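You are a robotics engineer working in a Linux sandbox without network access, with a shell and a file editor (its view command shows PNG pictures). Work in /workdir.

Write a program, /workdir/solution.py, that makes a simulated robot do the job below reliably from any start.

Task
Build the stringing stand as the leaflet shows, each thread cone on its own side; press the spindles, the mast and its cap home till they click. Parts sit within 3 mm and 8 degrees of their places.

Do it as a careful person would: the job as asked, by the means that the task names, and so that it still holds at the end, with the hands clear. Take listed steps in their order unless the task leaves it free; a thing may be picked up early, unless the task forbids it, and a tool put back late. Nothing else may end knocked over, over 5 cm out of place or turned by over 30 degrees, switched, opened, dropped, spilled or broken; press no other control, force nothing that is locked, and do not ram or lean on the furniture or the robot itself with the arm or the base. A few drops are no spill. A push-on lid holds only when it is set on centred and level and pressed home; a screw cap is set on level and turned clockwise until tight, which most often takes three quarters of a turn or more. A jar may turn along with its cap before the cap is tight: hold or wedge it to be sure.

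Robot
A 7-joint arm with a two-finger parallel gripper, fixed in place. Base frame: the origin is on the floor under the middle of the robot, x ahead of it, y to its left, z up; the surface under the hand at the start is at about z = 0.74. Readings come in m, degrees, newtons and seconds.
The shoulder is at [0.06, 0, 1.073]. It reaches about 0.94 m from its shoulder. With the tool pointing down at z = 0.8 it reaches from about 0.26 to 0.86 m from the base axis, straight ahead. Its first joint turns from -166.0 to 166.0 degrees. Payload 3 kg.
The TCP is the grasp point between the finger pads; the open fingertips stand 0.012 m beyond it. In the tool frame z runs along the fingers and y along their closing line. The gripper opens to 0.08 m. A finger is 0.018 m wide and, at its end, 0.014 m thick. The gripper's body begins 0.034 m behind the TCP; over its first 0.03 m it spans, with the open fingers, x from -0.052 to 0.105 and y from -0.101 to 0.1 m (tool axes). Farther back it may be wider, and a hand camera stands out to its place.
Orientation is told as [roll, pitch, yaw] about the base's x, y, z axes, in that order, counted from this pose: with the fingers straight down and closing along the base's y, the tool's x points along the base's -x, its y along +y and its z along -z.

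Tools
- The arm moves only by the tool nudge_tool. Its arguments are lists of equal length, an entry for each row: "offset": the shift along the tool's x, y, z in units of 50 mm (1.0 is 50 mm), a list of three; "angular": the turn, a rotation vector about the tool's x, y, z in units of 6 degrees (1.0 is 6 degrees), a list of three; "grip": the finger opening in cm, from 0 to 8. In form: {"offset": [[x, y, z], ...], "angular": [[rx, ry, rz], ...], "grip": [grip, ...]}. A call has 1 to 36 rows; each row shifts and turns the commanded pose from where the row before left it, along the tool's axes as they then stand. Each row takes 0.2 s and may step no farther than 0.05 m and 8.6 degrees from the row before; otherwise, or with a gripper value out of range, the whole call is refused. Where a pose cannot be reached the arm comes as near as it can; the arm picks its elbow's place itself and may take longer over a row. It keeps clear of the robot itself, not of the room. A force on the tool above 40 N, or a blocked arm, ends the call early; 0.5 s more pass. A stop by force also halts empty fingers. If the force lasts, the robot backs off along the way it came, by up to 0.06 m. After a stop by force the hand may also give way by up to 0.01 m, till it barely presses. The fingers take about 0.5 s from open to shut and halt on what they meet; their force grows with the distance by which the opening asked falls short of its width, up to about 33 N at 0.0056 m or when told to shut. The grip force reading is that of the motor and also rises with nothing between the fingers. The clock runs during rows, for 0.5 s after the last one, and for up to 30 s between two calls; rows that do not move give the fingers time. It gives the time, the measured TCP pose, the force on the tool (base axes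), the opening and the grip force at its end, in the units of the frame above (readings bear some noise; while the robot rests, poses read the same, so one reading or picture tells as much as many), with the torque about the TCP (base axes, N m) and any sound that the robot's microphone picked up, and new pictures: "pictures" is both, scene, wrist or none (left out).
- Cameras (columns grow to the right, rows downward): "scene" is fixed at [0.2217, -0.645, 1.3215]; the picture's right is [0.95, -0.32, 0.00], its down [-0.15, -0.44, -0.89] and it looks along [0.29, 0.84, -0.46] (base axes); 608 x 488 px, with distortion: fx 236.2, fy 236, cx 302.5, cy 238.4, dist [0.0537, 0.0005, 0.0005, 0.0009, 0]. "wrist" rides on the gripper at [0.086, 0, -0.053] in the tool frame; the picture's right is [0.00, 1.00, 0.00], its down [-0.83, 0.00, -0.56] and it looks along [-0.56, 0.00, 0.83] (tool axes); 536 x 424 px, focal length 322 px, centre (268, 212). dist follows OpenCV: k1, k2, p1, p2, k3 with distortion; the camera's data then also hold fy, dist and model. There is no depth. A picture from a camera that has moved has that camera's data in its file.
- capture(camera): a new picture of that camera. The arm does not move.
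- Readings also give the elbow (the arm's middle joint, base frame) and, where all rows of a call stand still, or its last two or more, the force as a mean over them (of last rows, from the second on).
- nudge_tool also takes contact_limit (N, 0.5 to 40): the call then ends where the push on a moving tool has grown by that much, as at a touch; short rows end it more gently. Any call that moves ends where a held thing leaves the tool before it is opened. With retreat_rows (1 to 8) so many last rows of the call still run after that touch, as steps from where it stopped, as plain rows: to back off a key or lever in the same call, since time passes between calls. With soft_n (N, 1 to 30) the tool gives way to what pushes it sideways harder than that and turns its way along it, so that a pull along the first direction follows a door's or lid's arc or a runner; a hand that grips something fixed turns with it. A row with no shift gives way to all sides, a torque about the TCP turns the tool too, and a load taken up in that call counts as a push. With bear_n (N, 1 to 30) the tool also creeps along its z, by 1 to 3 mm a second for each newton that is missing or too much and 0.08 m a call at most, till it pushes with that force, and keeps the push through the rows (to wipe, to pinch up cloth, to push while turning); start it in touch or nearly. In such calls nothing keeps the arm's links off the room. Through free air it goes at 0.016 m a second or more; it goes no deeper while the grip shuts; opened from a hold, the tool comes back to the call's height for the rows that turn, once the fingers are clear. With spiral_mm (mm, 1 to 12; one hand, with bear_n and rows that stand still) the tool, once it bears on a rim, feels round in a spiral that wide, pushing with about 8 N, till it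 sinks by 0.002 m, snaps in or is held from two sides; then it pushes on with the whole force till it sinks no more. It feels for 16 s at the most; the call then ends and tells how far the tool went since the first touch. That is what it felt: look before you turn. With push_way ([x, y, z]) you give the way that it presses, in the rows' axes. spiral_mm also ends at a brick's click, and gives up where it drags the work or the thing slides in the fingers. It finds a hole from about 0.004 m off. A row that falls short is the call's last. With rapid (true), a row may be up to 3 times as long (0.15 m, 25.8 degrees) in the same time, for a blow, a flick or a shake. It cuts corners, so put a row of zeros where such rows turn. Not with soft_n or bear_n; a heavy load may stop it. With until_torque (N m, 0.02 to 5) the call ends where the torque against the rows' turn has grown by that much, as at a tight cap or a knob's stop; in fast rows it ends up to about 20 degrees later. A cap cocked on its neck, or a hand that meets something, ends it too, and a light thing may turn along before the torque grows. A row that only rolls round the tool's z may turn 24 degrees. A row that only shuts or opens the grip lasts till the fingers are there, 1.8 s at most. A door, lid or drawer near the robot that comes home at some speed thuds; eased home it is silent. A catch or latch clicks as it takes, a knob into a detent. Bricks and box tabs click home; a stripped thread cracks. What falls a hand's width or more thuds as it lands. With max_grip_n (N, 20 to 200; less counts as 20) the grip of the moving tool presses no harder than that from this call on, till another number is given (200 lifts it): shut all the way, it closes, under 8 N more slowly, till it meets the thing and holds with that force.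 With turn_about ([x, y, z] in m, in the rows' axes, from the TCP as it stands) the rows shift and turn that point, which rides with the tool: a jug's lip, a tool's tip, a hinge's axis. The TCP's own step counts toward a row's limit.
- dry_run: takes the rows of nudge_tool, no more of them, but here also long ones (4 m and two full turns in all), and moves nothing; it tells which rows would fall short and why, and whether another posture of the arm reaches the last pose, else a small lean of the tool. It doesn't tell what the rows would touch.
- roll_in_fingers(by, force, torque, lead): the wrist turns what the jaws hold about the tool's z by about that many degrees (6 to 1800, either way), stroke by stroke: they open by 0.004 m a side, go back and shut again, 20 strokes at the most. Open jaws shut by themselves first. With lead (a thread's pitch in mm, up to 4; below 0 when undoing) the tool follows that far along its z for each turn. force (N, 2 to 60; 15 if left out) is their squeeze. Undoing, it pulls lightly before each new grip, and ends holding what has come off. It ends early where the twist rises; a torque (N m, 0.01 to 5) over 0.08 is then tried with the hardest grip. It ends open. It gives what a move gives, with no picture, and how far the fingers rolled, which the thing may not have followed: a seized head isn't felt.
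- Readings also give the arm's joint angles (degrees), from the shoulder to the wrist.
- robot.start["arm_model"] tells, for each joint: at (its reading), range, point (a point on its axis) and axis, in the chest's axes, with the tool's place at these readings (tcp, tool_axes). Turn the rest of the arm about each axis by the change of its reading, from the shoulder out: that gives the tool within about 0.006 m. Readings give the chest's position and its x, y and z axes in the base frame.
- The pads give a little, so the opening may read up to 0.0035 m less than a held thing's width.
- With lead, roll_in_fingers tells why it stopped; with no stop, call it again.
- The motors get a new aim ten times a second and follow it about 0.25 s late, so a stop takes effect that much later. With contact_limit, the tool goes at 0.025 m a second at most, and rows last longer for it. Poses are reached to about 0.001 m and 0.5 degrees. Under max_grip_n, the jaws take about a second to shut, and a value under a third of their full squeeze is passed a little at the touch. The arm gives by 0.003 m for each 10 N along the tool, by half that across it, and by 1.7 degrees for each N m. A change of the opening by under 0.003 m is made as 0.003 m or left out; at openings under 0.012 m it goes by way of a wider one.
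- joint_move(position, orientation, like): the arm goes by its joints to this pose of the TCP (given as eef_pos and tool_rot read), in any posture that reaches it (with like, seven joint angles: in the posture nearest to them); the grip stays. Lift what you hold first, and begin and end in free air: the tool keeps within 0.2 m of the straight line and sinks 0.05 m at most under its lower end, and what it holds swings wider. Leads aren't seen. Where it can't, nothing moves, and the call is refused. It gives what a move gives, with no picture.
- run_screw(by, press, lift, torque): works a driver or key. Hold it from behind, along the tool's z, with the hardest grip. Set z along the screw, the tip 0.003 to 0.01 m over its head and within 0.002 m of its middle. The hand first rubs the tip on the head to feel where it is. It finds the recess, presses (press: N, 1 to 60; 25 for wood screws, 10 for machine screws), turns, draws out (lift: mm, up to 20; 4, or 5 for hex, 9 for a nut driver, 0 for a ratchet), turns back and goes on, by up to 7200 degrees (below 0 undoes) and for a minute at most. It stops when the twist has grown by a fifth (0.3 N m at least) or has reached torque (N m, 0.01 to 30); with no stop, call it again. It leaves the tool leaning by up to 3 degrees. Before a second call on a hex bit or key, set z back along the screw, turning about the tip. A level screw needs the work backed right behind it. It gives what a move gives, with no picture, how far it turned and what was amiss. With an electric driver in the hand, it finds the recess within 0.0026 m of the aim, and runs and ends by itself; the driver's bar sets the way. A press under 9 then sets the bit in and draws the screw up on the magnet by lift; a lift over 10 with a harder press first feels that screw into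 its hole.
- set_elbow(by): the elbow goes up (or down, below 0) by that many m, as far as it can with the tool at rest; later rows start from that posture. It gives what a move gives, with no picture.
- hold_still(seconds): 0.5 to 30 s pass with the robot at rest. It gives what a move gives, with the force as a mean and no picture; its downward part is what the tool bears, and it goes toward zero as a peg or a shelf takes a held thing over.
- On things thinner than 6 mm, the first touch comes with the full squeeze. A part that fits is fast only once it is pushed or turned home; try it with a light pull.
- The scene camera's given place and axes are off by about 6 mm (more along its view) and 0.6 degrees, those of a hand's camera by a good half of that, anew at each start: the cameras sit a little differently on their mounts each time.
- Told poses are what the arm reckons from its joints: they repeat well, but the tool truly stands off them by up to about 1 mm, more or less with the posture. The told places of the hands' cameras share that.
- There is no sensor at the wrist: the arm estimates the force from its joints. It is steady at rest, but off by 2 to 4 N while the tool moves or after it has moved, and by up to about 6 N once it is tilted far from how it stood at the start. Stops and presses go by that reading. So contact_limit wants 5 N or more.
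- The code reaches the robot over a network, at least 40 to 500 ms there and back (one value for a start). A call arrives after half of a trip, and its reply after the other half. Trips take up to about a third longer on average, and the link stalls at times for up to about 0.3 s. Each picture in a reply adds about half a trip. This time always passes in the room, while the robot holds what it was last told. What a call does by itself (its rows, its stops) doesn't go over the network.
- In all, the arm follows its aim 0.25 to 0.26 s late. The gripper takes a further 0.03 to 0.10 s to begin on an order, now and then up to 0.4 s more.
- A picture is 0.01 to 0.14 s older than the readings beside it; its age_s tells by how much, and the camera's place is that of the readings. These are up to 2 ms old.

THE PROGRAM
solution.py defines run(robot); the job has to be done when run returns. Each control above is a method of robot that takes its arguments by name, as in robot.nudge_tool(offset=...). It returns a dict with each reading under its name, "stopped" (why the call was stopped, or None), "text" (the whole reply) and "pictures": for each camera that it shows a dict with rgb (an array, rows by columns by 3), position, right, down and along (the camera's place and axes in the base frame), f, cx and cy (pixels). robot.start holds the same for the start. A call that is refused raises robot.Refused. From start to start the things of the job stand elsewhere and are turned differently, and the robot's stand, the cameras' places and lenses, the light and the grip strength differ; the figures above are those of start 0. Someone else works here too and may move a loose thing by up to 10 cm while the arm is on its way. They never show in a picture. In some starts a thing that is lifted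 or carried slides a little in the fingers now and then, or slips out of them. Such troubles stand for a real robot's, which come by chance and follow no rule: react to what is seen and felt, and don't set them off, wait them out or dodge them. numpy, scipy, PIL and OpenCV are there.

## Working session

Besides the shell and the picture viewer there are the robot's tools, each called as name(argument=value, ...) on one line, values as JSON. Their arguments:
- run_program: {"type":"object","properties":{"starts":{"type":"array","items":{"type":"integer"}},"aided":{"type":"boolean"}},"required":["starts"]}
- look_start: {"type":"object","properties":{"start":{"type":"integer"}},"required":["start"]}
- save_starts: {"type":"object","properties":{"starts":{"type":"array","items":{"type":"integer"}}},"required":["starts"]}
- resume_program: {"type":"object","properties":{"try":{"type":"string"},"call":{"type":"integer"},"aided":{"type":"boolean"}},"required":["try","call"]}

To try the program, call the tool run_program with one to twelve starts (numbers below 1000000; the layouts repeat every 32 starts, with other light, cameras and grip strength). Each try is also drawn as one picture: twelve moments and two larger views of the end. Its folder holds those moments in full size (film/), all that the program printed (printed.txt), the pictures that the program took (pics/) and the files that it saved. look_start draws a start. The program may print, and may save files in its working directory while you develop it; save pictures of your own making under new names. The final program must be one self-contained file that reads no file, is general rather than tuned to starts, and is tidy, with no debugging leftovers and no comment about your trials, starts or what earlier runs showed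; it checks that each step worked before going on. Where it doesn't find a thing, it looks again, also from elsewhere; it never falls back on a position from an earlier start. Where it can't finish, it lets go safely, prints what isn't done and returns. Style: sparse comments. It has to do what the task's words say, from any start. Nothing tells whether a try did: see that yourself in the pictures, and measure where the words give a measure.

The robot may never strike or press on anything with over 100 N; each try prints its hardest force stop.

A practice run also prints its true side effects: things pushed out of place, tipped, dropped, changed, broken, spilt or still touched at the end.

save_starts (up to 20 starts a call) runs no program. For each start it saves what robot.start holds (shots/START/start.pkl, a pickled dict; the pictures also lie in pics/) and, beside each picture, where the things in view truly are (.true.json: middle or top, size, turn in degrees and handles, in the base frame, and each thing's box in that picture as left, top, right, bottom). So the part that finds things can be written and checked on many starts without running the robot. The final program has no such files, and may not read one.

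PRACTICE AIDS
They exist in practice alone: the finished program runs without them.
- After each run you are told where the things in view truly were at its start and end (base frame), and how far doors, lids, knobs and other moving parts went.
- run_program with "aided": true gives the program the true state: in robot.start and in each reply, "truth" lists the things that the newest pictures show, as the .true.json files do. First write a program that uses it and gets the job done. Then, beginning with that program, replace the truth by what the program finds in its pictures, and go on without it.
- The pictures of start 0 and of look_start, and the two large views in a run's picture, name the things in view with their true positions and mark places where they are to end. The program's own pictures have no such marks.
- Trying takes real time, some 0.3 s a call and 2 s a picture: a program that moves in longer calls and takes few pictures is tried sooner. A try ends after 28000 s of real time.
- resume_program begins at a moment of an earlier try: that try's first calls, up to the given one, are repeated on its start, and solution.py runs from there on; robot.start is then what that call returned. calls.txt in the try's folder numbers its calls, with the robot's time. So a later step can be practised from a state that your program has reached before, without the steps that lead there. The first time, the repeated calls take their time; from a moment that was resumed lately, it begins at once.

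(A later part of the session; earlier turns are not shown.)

```bash
cd /workdir && cat src/70_job.py
```

```text
# ---------------------------------------------------------------- the job

CRUISE = 0.135
ATTEMPTS = 8
BY_FEEL = {"step": 0.005, "contact_limit": 8}
# Offsets along and across the camera's line of sight at which a part is tried in turn.
PECKS = 0.0012 * np.array([(0, 0), (0, 0), (1, 0), (-1, 0), (0, 1), (0, -1), (2, 0), (-2, 0),
                           (1, 1), (-1, -1), (1, -1), (-1, 1), (3, 0), (-3, 0)])


def overlook(r, degrees, z=1.15, pitch=15, yaw=0):
    return np.array([*polar(r, degrees, z), degrees + yaw, pitch])


def lookouts(point):
    """Poses from which the camera sees a spot, from three sides."""
    r = np.clip(radius(point), 0.48, 0.68)
    return [overlook(r - 0.06, bearing(point), 1.13)] + [overlook(r, bearing(point), 1.1, 15, yaw) for yaw in (80, -60)]


def close_ups(point, obstacles):
    """Poses as close over a spot as the things leave room for, from up to three sides."""
    poses = []
    for yaw in (0, 80, -60, 160):
        stack = np.array([overlook(min(radius(point), 0.76), bearing(point), point[2] + up, 15, yaw)
                          for up in (0.13, 0.19, 0.25)])
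        poses += list(stack[strain(stack, 0.04, 0.08, obstacles) < 6][:1])
    return poses[:3]


def sweep(middle):
    """Poses from which the camera sees the table; the first three cover most of it."""
    further = ((0.42, 0, 25), (0.42, 30, 25), (0.42, -25, 25), (0.66, -20, 10), (0.66, 20, 10), (0.5, 45, 15))
    return ([overlook(0.48, middle + by) for by in (-27, 27, 0)]
            + [overlook(r, middle + by, 1.12, pitch) for r, by, pitch in further])


class Job:
    def __init__(self, robot):
        self.arm = Arm(robot)
        self.bench = Bench(self.arm)
        self.mounted = {}
        self.faults = {step.name: "not begun" for step in STEPS}
        self.taken_from = None

    @property
    def held(self):
        return next(iter(self.bench.on(self.arm)), None)

    @property
    def base(self):
        return self.bench.of("base")[0]

    # ---- moving and looking

    def travel(self, goal):
        """Goes briskly through free air, and by feel where it is tight or the hand comes down on something."""
        arm, part = self.arm, self.held
        balls, obstacles = hand_balls(max(arm.opening, arm.grip)), self.bench.others(part)
        if part:
            balls = np.vstack([balls, thing_balls(part.shape, part.place)])
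        route = [arm.pose, *plan_route(arm.pose, goal, balls, obstacles, CRUISE)]
        low = goal[2] < 1.04 and apart(route[-2], goal) < 0.04
        if low:
            route.insert(-1, goal + (route[-2] - goal) * 0.05 / max(np.linalg.norm(route[-2][:3] - goal[:3]), 0.05))
        legs = [(margins([a, b], balls, obstacles)[1] < 0.008 or low and b is goal, b) for a, b in zip(route, route[1:])]
        for by_feel, group in groupby(legs, key=lambda leg: leg[0]):
            if not arm.move(*[pose for _, pose in group], **(BY_FEEL if by_feel else {})):
                raise Trouble("the arm was stopped on its way")

    def views_from(self, poses):
        """Yields a picture from each of the poses that the arm can get to."""
        for pose in poses:
            try:
                self.travel(pose)
            except Slipped:
                raise
            except Trouble:
                continue
            yield self.bench.look()

    def survey(self):
        """Finds the base, gauges the camera on it, and finds the other things."""
        bench, here = self.bench, bearing(self.arm.position)
        scouting = [overlook(0.5, here)] + [overlook(0.5, here, pitch=5, yaw=yaw) for yaw in (65, -65)]
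        scouting += [overlook(r, here + by) for r, by in ((0.44, 0), (0.46, 25), (0.46, -25), (0.64, 0))]
        for glimpse in self.views_from(2 * scouting):
            bench.things, bench.table = [], table_colour([glimpse])
            base = bench.locate([glimpse], "base", [])
            if base is None:
                continue
            poses = sweep(bearing(base[:3, 3]))
            views = list(self.views_from(poses[:3]))
            bench.table = table_colour([glimpse, *views])
            base = bench.locate(views, "base", [])
            if base is None:
                continue
            r = np.clip(radius(base[:3, 3]), 0.5, 0.66)
            close = self.views_from(overlook(r + out, bearing(base[:3, 3]), 1.05, pitch, yaw)
                                    for out, pitch, yaw in ((-0.02, 20, 0), (0, 20, 85), (0.04, 12, 165)))
            if not bench.calibrate([views[-1], *close], base):
                continue
            for view in views:
                view.remount(bench.mount)
            bench.take_stock(views)
            further = self.views_from(poses[3:] + poses[:3])
            while bench.missing() and (view := next(further, None)):
                bench.take_stock([view])
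            if bench.missing():
                raise Trouble("not in sight: " + ", ".join(bench.missing()))
            return bench.fence()
        raise Trouble("the base is not in sight")

    def glance(self, view, but):
        """Brings the places of the other loose things up to date."""
        for thing in self.bench.on(None):
            if thing is not but and not thing.fell and self.bench.check(view, thing) is False:
                self.bench.find_again(view, thing, nearby=True)

    def review(self, thing):
        """Looks at a loose thing and its neighbours; if it is gone, looks round about and then all over the table."""
        bench = self.bench
        if self.arm.twisted and not self.held:
            self.travel(overlook(0.5, bench.ahead))
            self.arm.untwist()
        # A part that keeps eluding the hand may have been knocked over.
        upset = thing.fell or thing.tries > 1 and thing.kind in RESTS
        poses = [] if upset else lookouts(thing.middle) + sweep(bench.ahead)
        for count, view in enumerate(self.views_from(poses)):
            self.glance(view, thing)
            there = bench.check(view, thing)
            if bench.find_again(view, thing, nearby=there or count == 0) or there:
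                return
        if thing.kind not in RESTS or not self.retrace(thing):
            raise Lost(f"the {thing.kind} is not to be seen")

    def retrace(self, part):
        """Finds a part that may lie any way up and on other things: first where it was last, then all over the table."""
        bench, last = self.bench, part.pose
        spots = polar(*lattice((0.45, 0.72), bench.ahead + np.array([-33, -11, 11, 33]), TABLE).T)
        guesses = [last] + [self.base.pose @ step.place for step in STEPS if step.kind == part.kind]
        part.fell, self.arm.grip = True, 0.08
        for spot in [part.middle, *sorted(spots, key=lambda spot: apart(spot, part.middle))]:
            far = list(self.views_from(lookouts(spot)))
            for view in far[:1]:
                self.glance(view, part)
            if bench.find_fallen(far, part, bench.sightings(far, part, spot, 0.18) + guesses):
                near = list(self.views_from(close_ups(part.middle, bench.others())))
                if bench.tell_ends(near, far, part):
                    return True
                part.place = last
        return False

    # ---- taking and putting down

    def take_hold(self, part, grasp):
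        arm, bench, before = self.arm, self.bench, part.pose
        part.missed, part.tries = part.fell, part.tries + 1
        rise, opening = rise_over(part.shape, before, grasp), held_by(tool_at(grasp), part.kind, before)[1]
        gap = margins([raised(grasp, rise), grasp], hand_balls(opening), bench.others(part))[1]
        arm.grip = min(opening + np.clip(2 * gap - SPARE, 0, 0.01), 0.08)
        self.travel(raised(grasp, rise))
        support, T = bench.fit_near(bench.look(), part)
        if support < (0.18 if part.fell else 0.25):
            raise Trouble("it is not where it was")
        grasp = carried(grasp, T @ inverse(before))
        arm.move(raised(grasp, rise - 0.012), raised(grasp, 0.002), step=0.005, contact_limit=6)
        if arm.position[2] > grasp[2] + 0.005:
            raise Trouble("the fingers met something")
        arm.shift(grasp[:3] - arm.position)
        # A thin part that lies flat is taken as low as the fingertips get.
        if part.kind not in WANTED and tilt_of(T) > 45 and not arm.shift(-UP * 0.005, rows=5, contact_limit=5):
            arm.shift(UP * 0.001)
        arm.set_grip(0)
        if abs(arm.opening - GRIPS[part.kind].width) > 0.003:
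            raise Trouble("the grip missed")
        self.taken_from = T
        part.gripped = part.place = held_by(arm.tool, part.kind, T)[0]
        part.carrier, part.fell, part.missed, part.tries = arm, False, False, 0
        arm.least_opening = arm.opening - 0.004

    def pick(self, part, grasp):
        """Takes a part and lifts it clear, also off a spindle that it has fallen onto."""
        self.take_hold(part, grasp)
        tops = [apply(host.pose, host.shape.high)[2]
                for host in self.bench.on(self.base) if apart(host.middle, part.middle) < 0.01]
        lift = max([0, *(top - part.pose[2, 3] for top in tops)]) + 0.03
        self.arm.shift(UP * lift, rows=round(lift / 0.0075))

    def release(self, part, place, carrier, back=0.0):
        arm = self.arm
        arm.least_opening = 0.0
        arm.set_grip(GRIPS[part.kind].width + SPARE)
        part.place, part.carrier = place, carrier
        aside = arm.pose - [*arm.tool[:3, 2] * back, 0, 0]
        arm.move(aside, raised(aside, rise_over(part.shape, part.pose, aside)), step=0.01)

    def put_down(self, part, planned=None):
        """Sets a held part on the table. Unless it is sure to stand as planned, it counts as fallen."""
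        def measure():
            # How the long mast lay tells its lean in the fingers better than a picture does.
            if planned is None or part.kind != "mast":
                bench.fit_held(bench.look(), part)

        arm, bench, others = self.arm, self.bench, self.bench.others(part)
        measure()
        for T in chain([] if planned is None else [planned], layings(part, others, self.base, bench.ahead)):
            cost, pose = best_placing(part.kind, part.place, T, 2 * HOVER, others)
            if cost < np.inf:
                self.travel(raised(pose, HOVER))
                measure()
                pose = placing(part.place, T, pose[3])
                arm.move(raised(pose, 0.012), raised(pose, -0.004), step=0.002, contact_limit=5)
                if arm.position[2] > pose[2] + 0.01:
                    raise Awry("it met something over the table")
                self.release(part, T, None, back=0.02)
                part.fell = bool(T is not planned or tilt_of(T) > 0 or part.kind not in WANTED)
                return
        raise Trouble("no room to put it down")

    def drag(self, part):
        """Draws a part out of a corner, or over from its edge, with the fingertips on it. False if they can't get there."""
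        arm, plan = self.arm, drag_plan(part, self.bench.others(part))
        if plan:
            arm.grip, part.fell, part.missed = 0.0, True, False
            self.travel(raised(plan[0], HOVER))
            arm.move(raised(plan[0], -0.015), step=0.003, contact_limit=5)
            arm.shift(plan[1], rows=10, bear_n=5)
            arm.shift(UP * HOVER, rows=4)
        return bool(plan)

    def relay(self, part):
        """Moves or turns a part so that the hand gets at it well. False if the hand can't take it as things stand."""
        others = self.bench.others(part)
        options = list(grasp_options(part, others, anywhere=True))
        for T in layings(part, others, self.base, self.bench.ahead) if options else ():
            cost, grasp = best_transfer(part, options, T, 2 * HOVER, others)
            if cost < np.inf:
                self.pick(part, grasp)
                self.put_down(part, T)
                return True
        return False

    def unblock(self, part):
        """Moves away a loose part that keeps the hand from this one. False if that wouldn't help."""
        def within_reach(*gone):
            return any(grasp_options(part, self.bench.others(part, *gone), anywhere=True))

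        loose = [other for other in self.bench.on(None) if other.kind in RESTS and other is not part]
        if within_reach() or not within_reach(*loose):
            return False
        loose.sort(key=lambda other: (not within_reach(other), apart(other.middle, part.middle)))
        return any(self.relay(other) for other in loose)

    def slide_base(self, lasting):
        """The base is too heavy for the fingers, so it stays on the table."""
        base = self.base
        self.review(base)
        slide = base_slide(base, self.bench.others(base), lasting)
        if slide is None:
            return False
        self.take_hold(base, slide[0])
        try:
            # A slight upward pull keeps the hand from pressing the base onto the table.
            self.arm.move(raised(self.arm.pose, 0.003), raised(slide[1], 0.003), step=0.004, contact_limit=28)
        finally:
            self.release(base, standing(*base.pose[:2, 3], yaw_of(base.pose)), None)
        self.review(base)
        return True

    def make_room(self, step):
        """Moves early what has fallen in the growing stand's way, or what the stand would put out of reach."""
        bench, base = self.bench, self.base
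        lasting = models(bench.of("leaflet") + bench.of("block")) + bench.walls
        for _ in range(3):
            if bench.on(base) or cup_reaches(base.pose, lasting) or not self.slide_base(lasting):
                break
        for index, later in enumerate(STEPS):
            for part in bench.on(None) if later.name in self.faults and later.kind != step.kind else ():
                stand = lasting + stand_at(base.pose, STEPS[:index])
                if part.kind == later.kind and (part.fell or not any(grasp_options(part, stand))):
                    self.review(part)
                    if not any(grasp_options(part, stand)) or room_around(part.shape, part.pose, stand) < 0.005:
                        self.relay(part)

    def choose(self, step):
        """The part for a step and the grasp that gets it there, or None for the grasp."""
        target = frame(UP * step.drop) @ self.base.pose @ step.place
        plans = []
        for part in self.bench.of(step.kind):
            if part.carrier is not self.base:
                others = self.bench.others(part)
                options = grasp_options(part, others) if tilt_of(part.pose) < 25 else ()
                cost, grasp = best_transfer(part, options, target, step.entry - step.drop + HOVER, others)
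                plans.append((cost, part, grasp))
        return min(plans, key=lambda plan: (not plan[1].fell, plan[0]))[1:]

    def fetch(self, step):
        self.make_room(step)
        for _ in range(5):
            part = self.choose(step)[0]
            self.review(part.carrier or part)
            part, grasp = self.choose(step)
            covered = room_around(part.shape, frame(UP * 0.04) @ part.pose, models(self.bench.of("leaflet"))) < 0
            if (part.missed or covered) and self.drag(part):
                continue
            if grasp is not None:
                self.pick(part, grasp)
                return part
            if not (self.relay(part) or self.unblock(part) or self.drag(part)):
                break
        raise Trouble("the hand can't get at it")

    # ---- mounting

    def sight(self, part, step):
        """Measures the part in the fingers and its place on the base in one picture. Gives that place."""
        bench, base = self.bench, self.base
        view = bench.look()
        bench.fit_held(view, part)
        T = bench.fit_base(view)
        if T is None:
            raise Trouble("the base is not where it was")
        base.place = standing(*T[:2, 3], yaw_of(T))
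        target = base.pose @ step.place
        for host in bench.on(base):
            if host.kind in ("spindle", "mast") and apart(host.place[:3, 3], step.place[:3, 3]) < 0.01:
                support, found = refine(view, host.kind, T @ host.place, bench.others(host), slack=0.001)
                if support > 0.3:
                    target[:2, 3] = found[:2, 3]
        return target

    def steer(self, part, spot, pace=1.0, **options):
        """Shifts the held part's foot to a spot, by that many metres a row at most."""
        way = spot - part.pose[:3, 3]
        return self.arm.shift(way, rows=int(np.linalg.norm(way) / pace) + 1, **options)

    def line_up(self, part, step):
        """Brings the held part upright just over its place."""
        arm, rise = self.arm, step.entry - step.drop + HOVER
        target = self.base.pose @ step.place
        for _ in range(2):
            cost, pose = best_placing(part.kind, part.place, frame(UP * step.drop) @ target, rise, self.bench.others(part))
            if cost == np.inf:
                raise Awry("it can't be brought there as it is held")
            self.travel(raised(pose, rise))
            target = self.sight(part, step)
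            if abs(placing(part.place, target, 0)[4] - pose[4]) < 4:
                break
        yaw = pose[3] + (wrap(aligned_yaw(part.place, target) - pose[3], PERIOD[part.kind]) if part.kind in PERIOD else 0)
        arm.move(raised(placing(part.place, target, yaw), step.entry + 0.01), step=0.005, contact_limit=6)
        self.steer(part, target[:3, 3] + UP * (step.entry + 0.005))

    def insert(self, part, step):
        last = step.drop + 0.0015 * step.clicks
        for peck in PECKS:
            spot = self.sight(part, step)[:3, 3] + turn("z", self.arm.pose[3])[:, :2] @ peck
            height = part.pose[2, 3] - spot[2]
            for _ in range(3):
                if apart(part.pose[:3, 3], spot) > 0.0004:
                    height = max(height - 0.001, step.entry + 0.002)
                    self.steer(part, spot + UP * height)
            halfway = max(step.entry - 0.006, last)
            if self.steer(part, spot + UP * halfway, 0.0015, contact_limit=5):
                self.steer(part, spot + UP * last, 0.003, contact_limit=6)
            height = part.pose[2, 3] - spot[2]
            if height < last + min((step.entry - last) / 2, 0.006):
                return
            self.arm.shift(UP * max(step.entry + 0.005 - height, 0.005), rows=3)
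        raise Awry("it doesn't go in")

    def press(self):
        """Presses the held part down till it clicks, with a fresh grip if it slides in the fingers."""
        arm, top = self.arm, self.arm.position[2]
        for _ in range(3):
            while "snap" not in arm.sounds and arm.force[2] < 33 and arm.position[2] > top - 0.008:
                if not arm.shift(-UP * 0.002, rows=2):
                    break
            arm.shift(UP * 0.0004 * max(arm.force[2], 0))
            if "snap" in arm.sounds:
                return True
            arm.set_grip(arm.opening + 0.006)
            arm.move(np.array([*arm.position[:2], top, *arm.pose[3:]]))
            arm.set_grip(0)
        return False

    def shows(self, view, part):
        """Whether a picture shows a mounted part at its place; None if it can't tell."""
        others = self.bench.others(part)
        if len(outline(view, part.shape, part.pose, others)[0]) < 25:
            return None
        support, T = refine(view, part.kind, part.pose, others, slack=0.002)
        return bool(support > 0.2 and apart(T[:3, 3], part.pose[:3, 3]) < 0.005)

    def mount(self, step):
        bench = self.bench
        if self.held:
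            self.review(self.base)
        part = self.held or self.fetch(step)
        self.line_up(part, step)
        self.arm.sounds = ""
        self.insert(part, step)
        clicked = not step.clicks or self.press()
        self.release(part, step.place, self.base)
        if not any(self.shows(view, part) for view in chain([bench.look()], self.views_from(lookouts(part.middle)))):
            part.place, part.carrier, part.fell = standing(*part.pose[:2, 3]), None, True
            raise Trouble("it is not at its place")
        self.mounted[step.name] = part
        self.faults.pop(step.name)
        if not clicked:
            self.faults[step.name] = "no click was heard"

    def recover(self, trouble, step):
        """Gets the hand clear after a trouble; a part that is still held well may stay in it."""
        arm, part = self.arm, self.held
        last = part and part.pose
        if not part and arm.grip == 0:
            arm.set_grip(arm.opening + 0.015)
        arm.move(raised(arm.pose, np.clip(TABLE + 0.3 - arm.pose[2], 0.002, 0.05)), step=0.01)
        if part and arm.opening < 0.004:
            near = apart(self.taken_from[:3, 3], last[:3, 3]) < 0.02
            part.place = self.taken_from if near else standing(*apply(last, part.shape.middle)[:2], yaw_of(last))
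            part.carrier, part.fell = None, True
        elif part:
            arm.least_opening = arm.opening - 0.004
            if isinstance(trouble, Awry if part.kind == "mast" else (Slipped, Awry)) or part.kind != step.kind:
                self.put_down(part)
            else:
                self.bench.fit_held(self.bench.look(), part)

    def carry_out(self, step):
        trouble = None
        for _ in range(ATTEMPTS):
            try:
                if trouble:
                    self.recover(trouble, step)
                return self.mount(step)
            except Trouble as new:
                trouble = new
                self.faults[step.name] = str(trouble)
                if isinstance(trouble, Lost):
                    break
        raise trouble

    def inspect(self):
        """Looks the stand over from several sides till each part that the cones don't cover has been seen."""
        unseen = {name: part for name, part in self.mounted.items() if part.kind not in ("spindle", "seat")}
        r, degrees = np.clip(radius(self.base.middle), 0.52, 0.68), bearing(self.base.middle)
        for view in self.views_from(lookouts(self.base.middle) + [overlook(r, degrees, 1.1, 0, yaw) for yaw in (0, 160)]):
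            self.bench.check(view, self.base)
            unseen = {name: part for name, part in unseen.items() if not self.shows(view, part)}
            if not unseen:
                break
        self.faults.update({name: "not seen at its place in the end" for name in unseen})

    def stand_back(self):
        """Puts down whatever is still held and takes the hand up."""
        arm = self.arm
        arm.least_opening = 0.0
        if self.held:
            try:
                self.put_down(self.held)
            except Trouble:
                arm.move(raised(arm.pose, TABLE + 0.015 - arm.pose[2]), step=0.005, contact_limit=6)
                arm.set_grip(arm.opening + 0.015)
        if arm.pose[2] < 1.05:
            arm.move(raised(arm.pose, 1.05 - arm.pose[2]), step=0.02, contact_limit=10)


def run(robot):
    job = Job(robot)
    try:
        job.survey()
        for step in STEPS:
            job.carry_out(step)
        job.inspect()
    except (Trouble, robot.Refused) as trouble:
        print("Stopped:", trouble)
        job.stand_back()
    for name, fault in job.faults.items():
        print(f"Not done: {name} ({fault})")
    if not job.faults:
        print("The stand is built.")
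```

```bash
cd /workdir && cat src/20_fit.py src/30_find.py
```

```text
# ---------------------------------------------------------------- pictures and edge fitting

class View:
    """A picture of the hand's camera, with the hand as it stood."""

    def __init__(self, picture, tool, opening, mount):
        self.rgb = np.asarray(picture["rgb"], np.float32)
        self.height, self.width = self.rgb.shape[:2]
        axes = np.stack([picture["right"], picture["down"], picture["along"]], 1)
        self.told = frame(apply(tool, CAMERA), Rotation.from_matrix(axes).as_matrix())
        self.f = picture["f"]
        self.centre = np.array([picture["cx"], picture["cy"]]) - 0.5
        self.tool, self.opening = tool, opening
        self.remount(mount)
        soft = cv2.GaussianBlur(self.rgb, (0, 0), 1.0)
        self.level = np.log(soft + 8)
        self.gx = cv2.Sobel(np.log(soft + 25), cv2.CV_32F, 1, 0, scale=0.125)
        self.gy = cv2.Sobel(np.log(soft + 25), cv2.CV_32F, 0, 1, scale=0.125)

    @cached_property
    def edges(self):
        """For eight directions of the normal, how clearly an edge shows near each pixel."""
        normals = circle(1, 0, n=16)[:8, :2].astype(np.float32)
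        return np.stack([cv2.GaussianBlur(cv2.dilate(clearness(self.gx, self.gy, *n), np.ones((3, 3), np.uint8)), (0, 0), 1)
                         for n in normals])

    @cached_property
    def free(self):
        """The pixels that show neither the border nor a finger."""
        return np.pad(~self.covered(self.fingers())[4:-4, 4:-4], 4)

    def glare(self, table):
        """The pixels in and round a patch that is too bright for the camera."""
        burnt = ((self.rgb[..., 1] > 170 + 0.3 * np.exp(table[1])) & self.free).astype(np.uint8)
        return cv2.dilate(cv2.erode(burnt, np.ones((13, 13), np.uint8)), np.ones((91, 91), np.uint8))

    def covered(self, things):
        mask = np.zeros((self.height, self.width), np.uint8)
        for shape, T in things:
            for solid in shape.solids:
                cv2.fillConvexPoly(mask, cv2.convexHull(self.project(apply(T, solid.points)).astype(np.int32)), 1)
        return cv2.dilate(mask, np.ones((7, 7), np.uint8)) > 0

    def is_free(self, points):
        columns, rows = self.project(points).round().astype(int).T
        return self.free[rows.clip(0, self.height - 1), columns.clip(0, self.width - 1)]

    def remount(self, mount):
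        self.pose = self.told @ frame(mount[:3], Rotation.from_rotvec(mount[3:]).as_matrix())
        self.eye = self.pose[:3, 3]

    def local(self, points):
        return (points - self.eye) @ self.pose[:3, :3]

    def project(self, points):
        q = self.local(points)
        return self.centre + self.f * q[..., :2] / np.maximum(q[..., 2:], 0.01)

    def on_plane(self, pixels, z):
        flat = (np.asarray(pixels, float) - self.centre) / self.f
        rays = np.concatenate([flat, np.ones_like(flat[..., :1])], -1) @ self.pose[:3, :3].T
        return self.eye + rays * (z - self.eye[2]) / np.minimum(rays[..., 2:], -0.05)

    def inside(self, pixels, border=4):
        return ((pixels > border) & (pixels < np.array([self.width, self.height]) - 1 - border)).all(-1)

    def fingers(self):
        return [(FINGERS[side], self.tool @ frame((0, side * self.opening / 2, 0))) for side in (-1, 1)]

    def pads(self):
        return [(self, PAD_BORDERS[side], self.tool @ frame((0, side * self.opening / 2, 0), turn("y", 180)), [])
                for side in (-1, 1)]

    def sees(self, points, blockers):
        seen = self.inside(self.project(points)) & (self.local(points)[:, 2] > 0.02)
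        for shape, T in list(blockers) + self.fingers():
            if not seen.any():
                break
            back = inverse(T)
            eye, local = apply(back, self.eye), apply(back, points)
            rays = local - eye
            along = np.clip(rays @ (shape.middle - eye) / (rays ** 2).sum(1), 0, 1)
            near = seen & (np.linalg.norm(eye + along[:, None] * rays - shape.middle, axis=1) < shape.size)
            if near.any():
                seen[near] = ~np.any([s.hides(eye, local[near]) for s in shape.solids], 0)
        return seen


def sample(image, pixels):
    grid = np.asarray(pixels, np.float32).reshape(len(pixels), -1, 2)
    out = cv2.remap(image, grid, None, cv2.INTER_LINEAR, borderMode=cv2.BORDER_REPLICATE)
    return out.reshape(pixels.shape[:-1] + image.shape[2:])


def spaced(loop, pixels, step):
    """Points along a closed line, evenly spaced in the picture, and the line's normals there."""
    sides = np.roll(pixels, -1, 0) - pixels
    lengths = np.linalg.norm(sides, axis=1) + 1e-9
    ends = np.cumsum(lengths)
    count = int(np.clip(ends[-1] / step, 6, 400 / step))
    at = (np.arange(count) + 0.5) * ends[-1] / count
    i = np.searchsorted(ends, at)
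    part = 1 - (ends[i] - at) / lengths[i]
    points = loop[i] + part[:, None] * (np.roll(loop, -1, 0)[i] - loop[i])
    return points, np.stack([sides[i, 1], -sides[i, 0]], 1) / lengths[i, None]


def outline(view, shape, T, blockers=(), step=2.5):
    """Points on the visible edges, in the thing's frame, and the edges' normals in the picture."""
    loops = []
    for solid in shape.solids:
        hull = cv2.convexHull(view.project(apply(T, solid.points)).astype(np.float32), returnPoints=False)
        loops.append(solid.points[hull[:, 0]])
    eye = apply(inverse(T), view.eye)
    loops += [mark for mark in shape.marks if (eye[2] > mark[0, 2] + 0.01 if mark[0, 2] else eye[2] < -0.01)]
    lines = [spaced(loop, view.project(apply(T, loop)), step) for loop in loops]
    points, normals = (np.vstack(part) for part in zip(*lines))
    seen = view.sees(apply(T, points), [(shape, T), *blockers])
    return points[seen], normals[seen]


def runs_along(view, pixels, normals, things):
    """Which of these edge points lie along an edge of the things."""
    along = np.zeros(len(pixels), bool)
    for shape, T in things:
        points, across = outline(view, shape, T, things)
        gaps = pixels[:, None] - view.project(apply(T, points))
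        near = (np.abs((gaps * across).sum(2)) < 3) & (np.linalg.norm(gaps, axis=2) < 6)
        along |= (near & (np.abs(normals @ across.T) > 0.9)).any(1)
    return along


def clearness(gx, gy, nx, ny):
    """How clearly these gradients show an edge with this normal, from 0 to 1."""
    across = np.linalg.norm(gx * nx + gy * ny, axis=-1)
    along = np.linalg.norm(gx * ny - gy * nx, axis=-1)
    clear = np.maximum(across - 1.5 * along, 0)
    return clear / (clear + 0.04)


def find_edges(view, pixels, normals, width):
    """The nearest clear edge along each normal: its offset in pixels and its weight."""
    steps = np.arange(-width - 2, width + 2.01, 0.5)
    tangents = normals[:, ::-1] * [1, -1]
    line = pixels[:, None] + steps[None, :, None] * normals[:, None]
    profile = sum(sample(view.rgb, line + k * tangents[:, None]) for k in (-1, 0, 1)) / 3
    slope = cv2.filter2D(profile, -1, np.array([[-1, -2, -1.5, 0, 1.5, 2, 1]], np.float32) / 8.5)
    slope = np.linalg.norm(slope, axis=2)
    peaks = (slope >= np.roll(slope, 1, 1)) & (slope >= np.roll(slope, -1, 1)) & (np.abs(steps) <= width)
    i = (peaks * np.sqrt(slope) * np.exp(-0.7 * (steps / width) ** 2)).argmax(1)
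    rows = np.arange(len(i))
    before, peak, after = slope[rows, i - 1], slope[rows, i], slope[rows, (i + 1) % len(steps)]
    offsets = steps[i] + 0.25 * (before - after) / np.minimum(before - 2 * peak + after, -1e-6)
    spots = pixels + offsets[:, None] * normals
    weights = clearness(sample(view.gx, spots), sample(view.gy, spots), normals[:, :1], normals[:, 1:]) * peaks[rows, i]
    return np.where(weights > 0, offsets, 0), weights


def fit_edges(scene, spread, widths=(4, 2.5, 1.5, 1.5), start=None):
    """Finds the parameters v for which scene(v), a list of (view, shape, pose, blockers), meets the
    edges in the pictures. spread is the prior's width for each parameter. Also gives the support."""
    spread = np.asarray(spread, float)
    v = np.zeros(len(spread)) if start is None else np.array(start, float)
    support = 0.0
    for width in widths:
        found = []
        for view, shape, T, blockers in scene(v):
            points, normals = outline(view, shape, T, blockers)
            if len(points) == 0:
                found.append((points, normals, normals, np.zeros(0)))
                continue
            pixels = view.project(apply(T, points))
            offsets, weights = find_edges(view, pixels, normals, width)
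            found.append((points, normals, pixels + offsets[:, None] * normals, weights))
        weights = np.concatenate([f[3] for f in found])
        if len(weights) < 10:
            return v, 0.0

        def misses(u):
            return np.concatenate([((view.project(apply(T, f[0])) - f[2]) * f[1]).sum(1)
                                   for (view, _, T, _), f in zip(scene(u), found)])

        miss = misses(v)
        J = np.stack([(misses(v + d) - miss) / 0.01 for d in np.diag(spread) * 0.01], 1)
        change = np.zeros(len(v))
        for _ in range(5):
            w = weights / (1 + ((miss + J @ change) / (0.3 * width)) ** 2)
            change = np.linalg.solve(J.T @ (J * w[:, None]) + np.eye(len(v)), -J.T @ (w * miss) - v / spread)
        v = v + change * spread
        support = float(np.mean(weights * np.exp(-(miss + J @ change) ** 2)))
    return v, support


# ---------------------------------------------------------------- finding things

def table_colour(views):
    pixels = lattice(np.arange(10, 530, 8), np.arange(10, 310, 8), 0)[:, :2]
    levels = [sample(view.level, pixels)[np.abs(radius(view.on_plane(pixels, TABLE)) - 0.55) < 0.2] for view in views]
    return np.median(np.vstack(levels), 0)


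def likeness(level, table, kind, glare):
    """How well log colours match this kind of thing, from 0 to 1. Near glare, the sun may also have bleached it."""
    mean, width = np.array(PAINT[kind])
    plain = table + np.linalg.solve(CHANNELS, mean)
    looks = [plain] + [np.minimum(plain + gain, WHITE) for gain in (0.7, 1.4, 2.1) if glare.any()]
    matches = [np.exp(-0.5 * (((level - look) @ CHANNELS.T / width) ** 2).sum(-1)) for look in looks]
    return np.where(glare, np.max(matches, 0), matches[0]).astype(np.float32)


def surround(view, shape, T):
    """Points on the table that show just outside a thing's silhouette."""
    pixels = np.clip(view.project(apply(T, shape.points)), -600, 1100)
    grown = (pixels[:, None] + circle(7, 0, n=8)[:, :2]).reshape(-1, 2)
    hull = cv2.convexHull(grown.astype(np.float32))[:, 0]
    return view.on_plane(spaced(hull, hull, 10)[0], TABLE)


def look_up(view, images, points, shifts, layer=0):
    """The images' mean over the points that are in sight, for each shift of them, and their share."""
    pixels = view.project(points + shifts[:, None]).round().astype(int)
    columns, rows = np.clip(pixels[..., 0], 0, view.width - 1), np.clip(pixels[..., 1], 0, view.height - 1)
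    seen = view.free[rows, columns]
    return (images[layer, rows, columns] * seen).sum(1) / np.maximum(seen.sum(1), 1), seen.mean(1)


def edge_match(view, shape, T, shifts, step, blockers=()):
    """How well a thing's outline meets the edges in the picture, for each shift, and the share in sight."""
    points, normals = outline(view, shape, T, blockers, step)
    if len(points) < 10:
        return np.zeros(len(shifts)), 0
    layers = np.round(np.arctan2(normals[:, 1], normals[:, 0]) * 8 / np.pi).astype(int) % 8
    return look_up(view, view.edges, apply(T, points), shifts, layers)


def best_shift(view, shape, T, blockers):
    """The shift of up to a centimetre at which a thing's outline meets the edges best."""
    ticks = np.linspace(-0.01, 0.01, 21)
    shifts = lattice(ticks, ticks, 0)
    return shifts[edge_match(view, shape, T, shifts, 4, blockers)[0].argmax()]


def colour_match(view, paint, shape, T, shifts):
    inner, share = look_up(view, paint[None], apply(T, shape.core), shifts)
    match = inner * (share > 0.45)
    likely = match > 0.35
    if likely.any():
        match[likely] *= 1 - 0.7 * look_up(view, paint[None], surround(view, shape, T), shifts[likely])[0]
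    return match * likely


def refine(view, kind, T, blockers, riders=(), slack=0.004):
    """Shifts and turns a thing on the table till it meets the edges. Gives the support and the pose."""
    shape = SHAPES[kind]
    middle = apply(T, shape.middle)
    members = [(shape, T), *riders]

    def change(v):
        return frame(middle) @ standing(*v, 0) @ frame(-middle)

    def scene(v):
        moved = [(s, change(v) @ U) for s, U in members]
        return [(view, s, U, [*blockers, *moved]) for s, U in moved]

    width = np.clip(slack * view.f / np.linalg.norm(middle - view.eye), 3, 10)
    turning = 4 if kind in PERIOD or abs(T[2, 2]) < 0.95 else 0.01
    v, support = fit_edges(scene, [1.5 * slack, 1.5 * slack, turning], np.geomspace(width, 1.5, 4))
    return support, change(v) @ T


def search(view, kind, table, blockers, rest, centre=None, reach=0.15, least=0.25, keep=4):
    """Where the picture shows this kind of thing resting on the table: (merit, pose), the best first."""
    shape, paint = SHAPES[kind], likeness(view.level, table, kind, view.glare(table))
    pixel = (view.eye[2] - TABLE) / view.f
    step = (5 if shape.size > 0.1 else 3.5) * pixel
    centre, reach = (view.on_plane(view.centre, TABLE), 0.5) if centre is None else (centre, reach)
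    ticks = np.arange(-reach, reach, step)
    spots = lattice(centre[0] + ticks, centre[1] + ticks, 0)
    core = apply(rest, shape.core)
    height = TABLE + core[:, 2].mean()
    blur = max(np.ptp(core[:, :2], axis=0).min() / 2, 0.004) / pixel
    near = cv2.GaussianBlur(cv2.dilate(paint, np.ones((5, 5), np.uint8)), (0, 0), 0.7 * blur)
    spots = spots[(np.abs(radius(spots) - 0.6) < 0.38) & (look_up(view, near[None], UP[None] * height, spots)[0] > 0.3)]
    spots = spots[view.sees(spots + UP * height, blockers)]
    period = 360 if abs(rest[2, 2]) < 0.95 else PERIOD.get(kind, 1)
    yaws = np.arange(0, period, min(np.degrees(1.3 * step / shape.size), 20))
    cells = np.floor(spots[:, :2] / (0.2 if shape.size > 0.08 else 0.1)) @ [1, 100]
    found = []
    for cell in np.unique(cells):
        here = spots[cells == cell]
        middle = here.mean(0)
        for yaw in yaws:
            if kind == "leaflet" and abs(wrap(yaw + 90 - bearing(middle))) > 45:
                continue
            T = standing(*middle[:2], yaw) @ rest
            colour = colour_match(view, paint, shape, T, here - middle)
            shifts, colour = (here - middle)[colour > least], colour[colour > least]
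            if len(shifts) == 0:
                continue
            edges, share = edge_match(view, shape, T, shifts, max(3, 0.15 * shape.size / step))
            merit = edges ** 2 * colour * share
            found += [(merit[i], frame(shifts[i]) @ T) for i in np.argsort(-merit)[:6]]
    found.sort(key=lambda f: -f[0])
    tried, results = [], []
    for _, T in found:
        if len(tried) == keep:
            break
        if all(apart(T[:3, 3], U[:3, 3]) > 3 * step or np.abs(T[:3, :3] - U[:3, :3]).max() > 0.3 for U in tried):
            tried.append(T)
            support, T = refine(view, kind, T, blockers, slack=step)
            results.append((support * colour_match(view, paint, shape, T, np.zeros((1, 3)))[0], T))
    return sorted(results, key=lambda f: -f[0])


def raise_along_sight(view, views, shape, T):
    """Of the poses that look like T in one picture, but lie higher or lean, the one that the others bear out."""
    middle, length = apply(T, shape.middle), T[:3, np.argmax(shape.high - shape.low)]
    ray = unit(view.eye - middle)
    found = []
    for lean in (0, -7, 7, -14, 14, -22, 22) if shape.size > 0.045 and abs(length[2]) < 0.5 else (0,):
        U = about(middle, lean * unit(np.cross(ray, length))) @ T
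        rises = TABLE + np.arange(0, 0.033, 0.002) - apply(U, shape.points)[:, 2].min()
        shifts = rises[:, None] * ray / ray[2]
        match = sum(np.multiply(*edge_match(other, shape, U, shifts, 4)) for other in views)
        found.append((match.max(), frame(shifts[match.argmax()]) @ U))
    return max(found, key=lambda f: f[0])


def fit_freely(views, shape, T, blockers):
    """Shifts and turns a thing in all ways till it meets the edges in these pictures."""
    middle = apply(T, shape.middle)

    def changed(v):
        return frame(v[:3]) @ about(middle, v[3:]) @ T

    v, _ = fit_edges(lambda v: [(view, shape, changed(v), blockers) for view in views],
                     [0.005] * 3 + [8] * 3, (5, 4, 3, 2, 1.5))
    return changed(v)


def fit_in_hand(view, shape, place, slack):
    """Fits a part between the pads, starting from this place in the tool's frame."""
    def changed(v):
        return frame(v[:3], Rotation.from_rotvec(v[3:], degrees=True).as_matrix()) @ place

    v, support = fit_edges(lambda v: [(view, shape, view.tool @ changed(v), [])],
                           [0.0008 * slack, 0.0004, 0.0005 * slack, 0.8, 1.5 * slack, 0.8], (5, 3, 2, 1.5, 1.5))
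    return support, changed(v)


def slid_places(view, shape, place, keep=4):
    """The likeliest places to which a part may have swung between the pads, and those to which it may have sunk."""
    offsets = lattice(np.arange(-0.012, 0.0121, 0.0012), 0, np.arange(-0.004, 0.0041, 0.001))
    found = []
    for swing, slide in product(np.arange(-24, 25, 3), (0, 0.009, 0.018, 0.027)):
        moved = frame((0, 0, slide), turn("y", swing)) @ place
        match = edge_match(view, shape, view.tool @ moved, offsets @ view.tool[:3, :3].T, 4)[0]
        found.append((match.max(), frame(offsets[match.argmax()]) @ moved))
    sunk = [frame(-by * view.tool[2, :3] * [1, 0, 1]) @ place for by in np.arange(0.004, 0.033, 0.002)]
    return [moved for _, moved in sorted(found, key=lambda f: -f[0])[:keep]] + sunk
```

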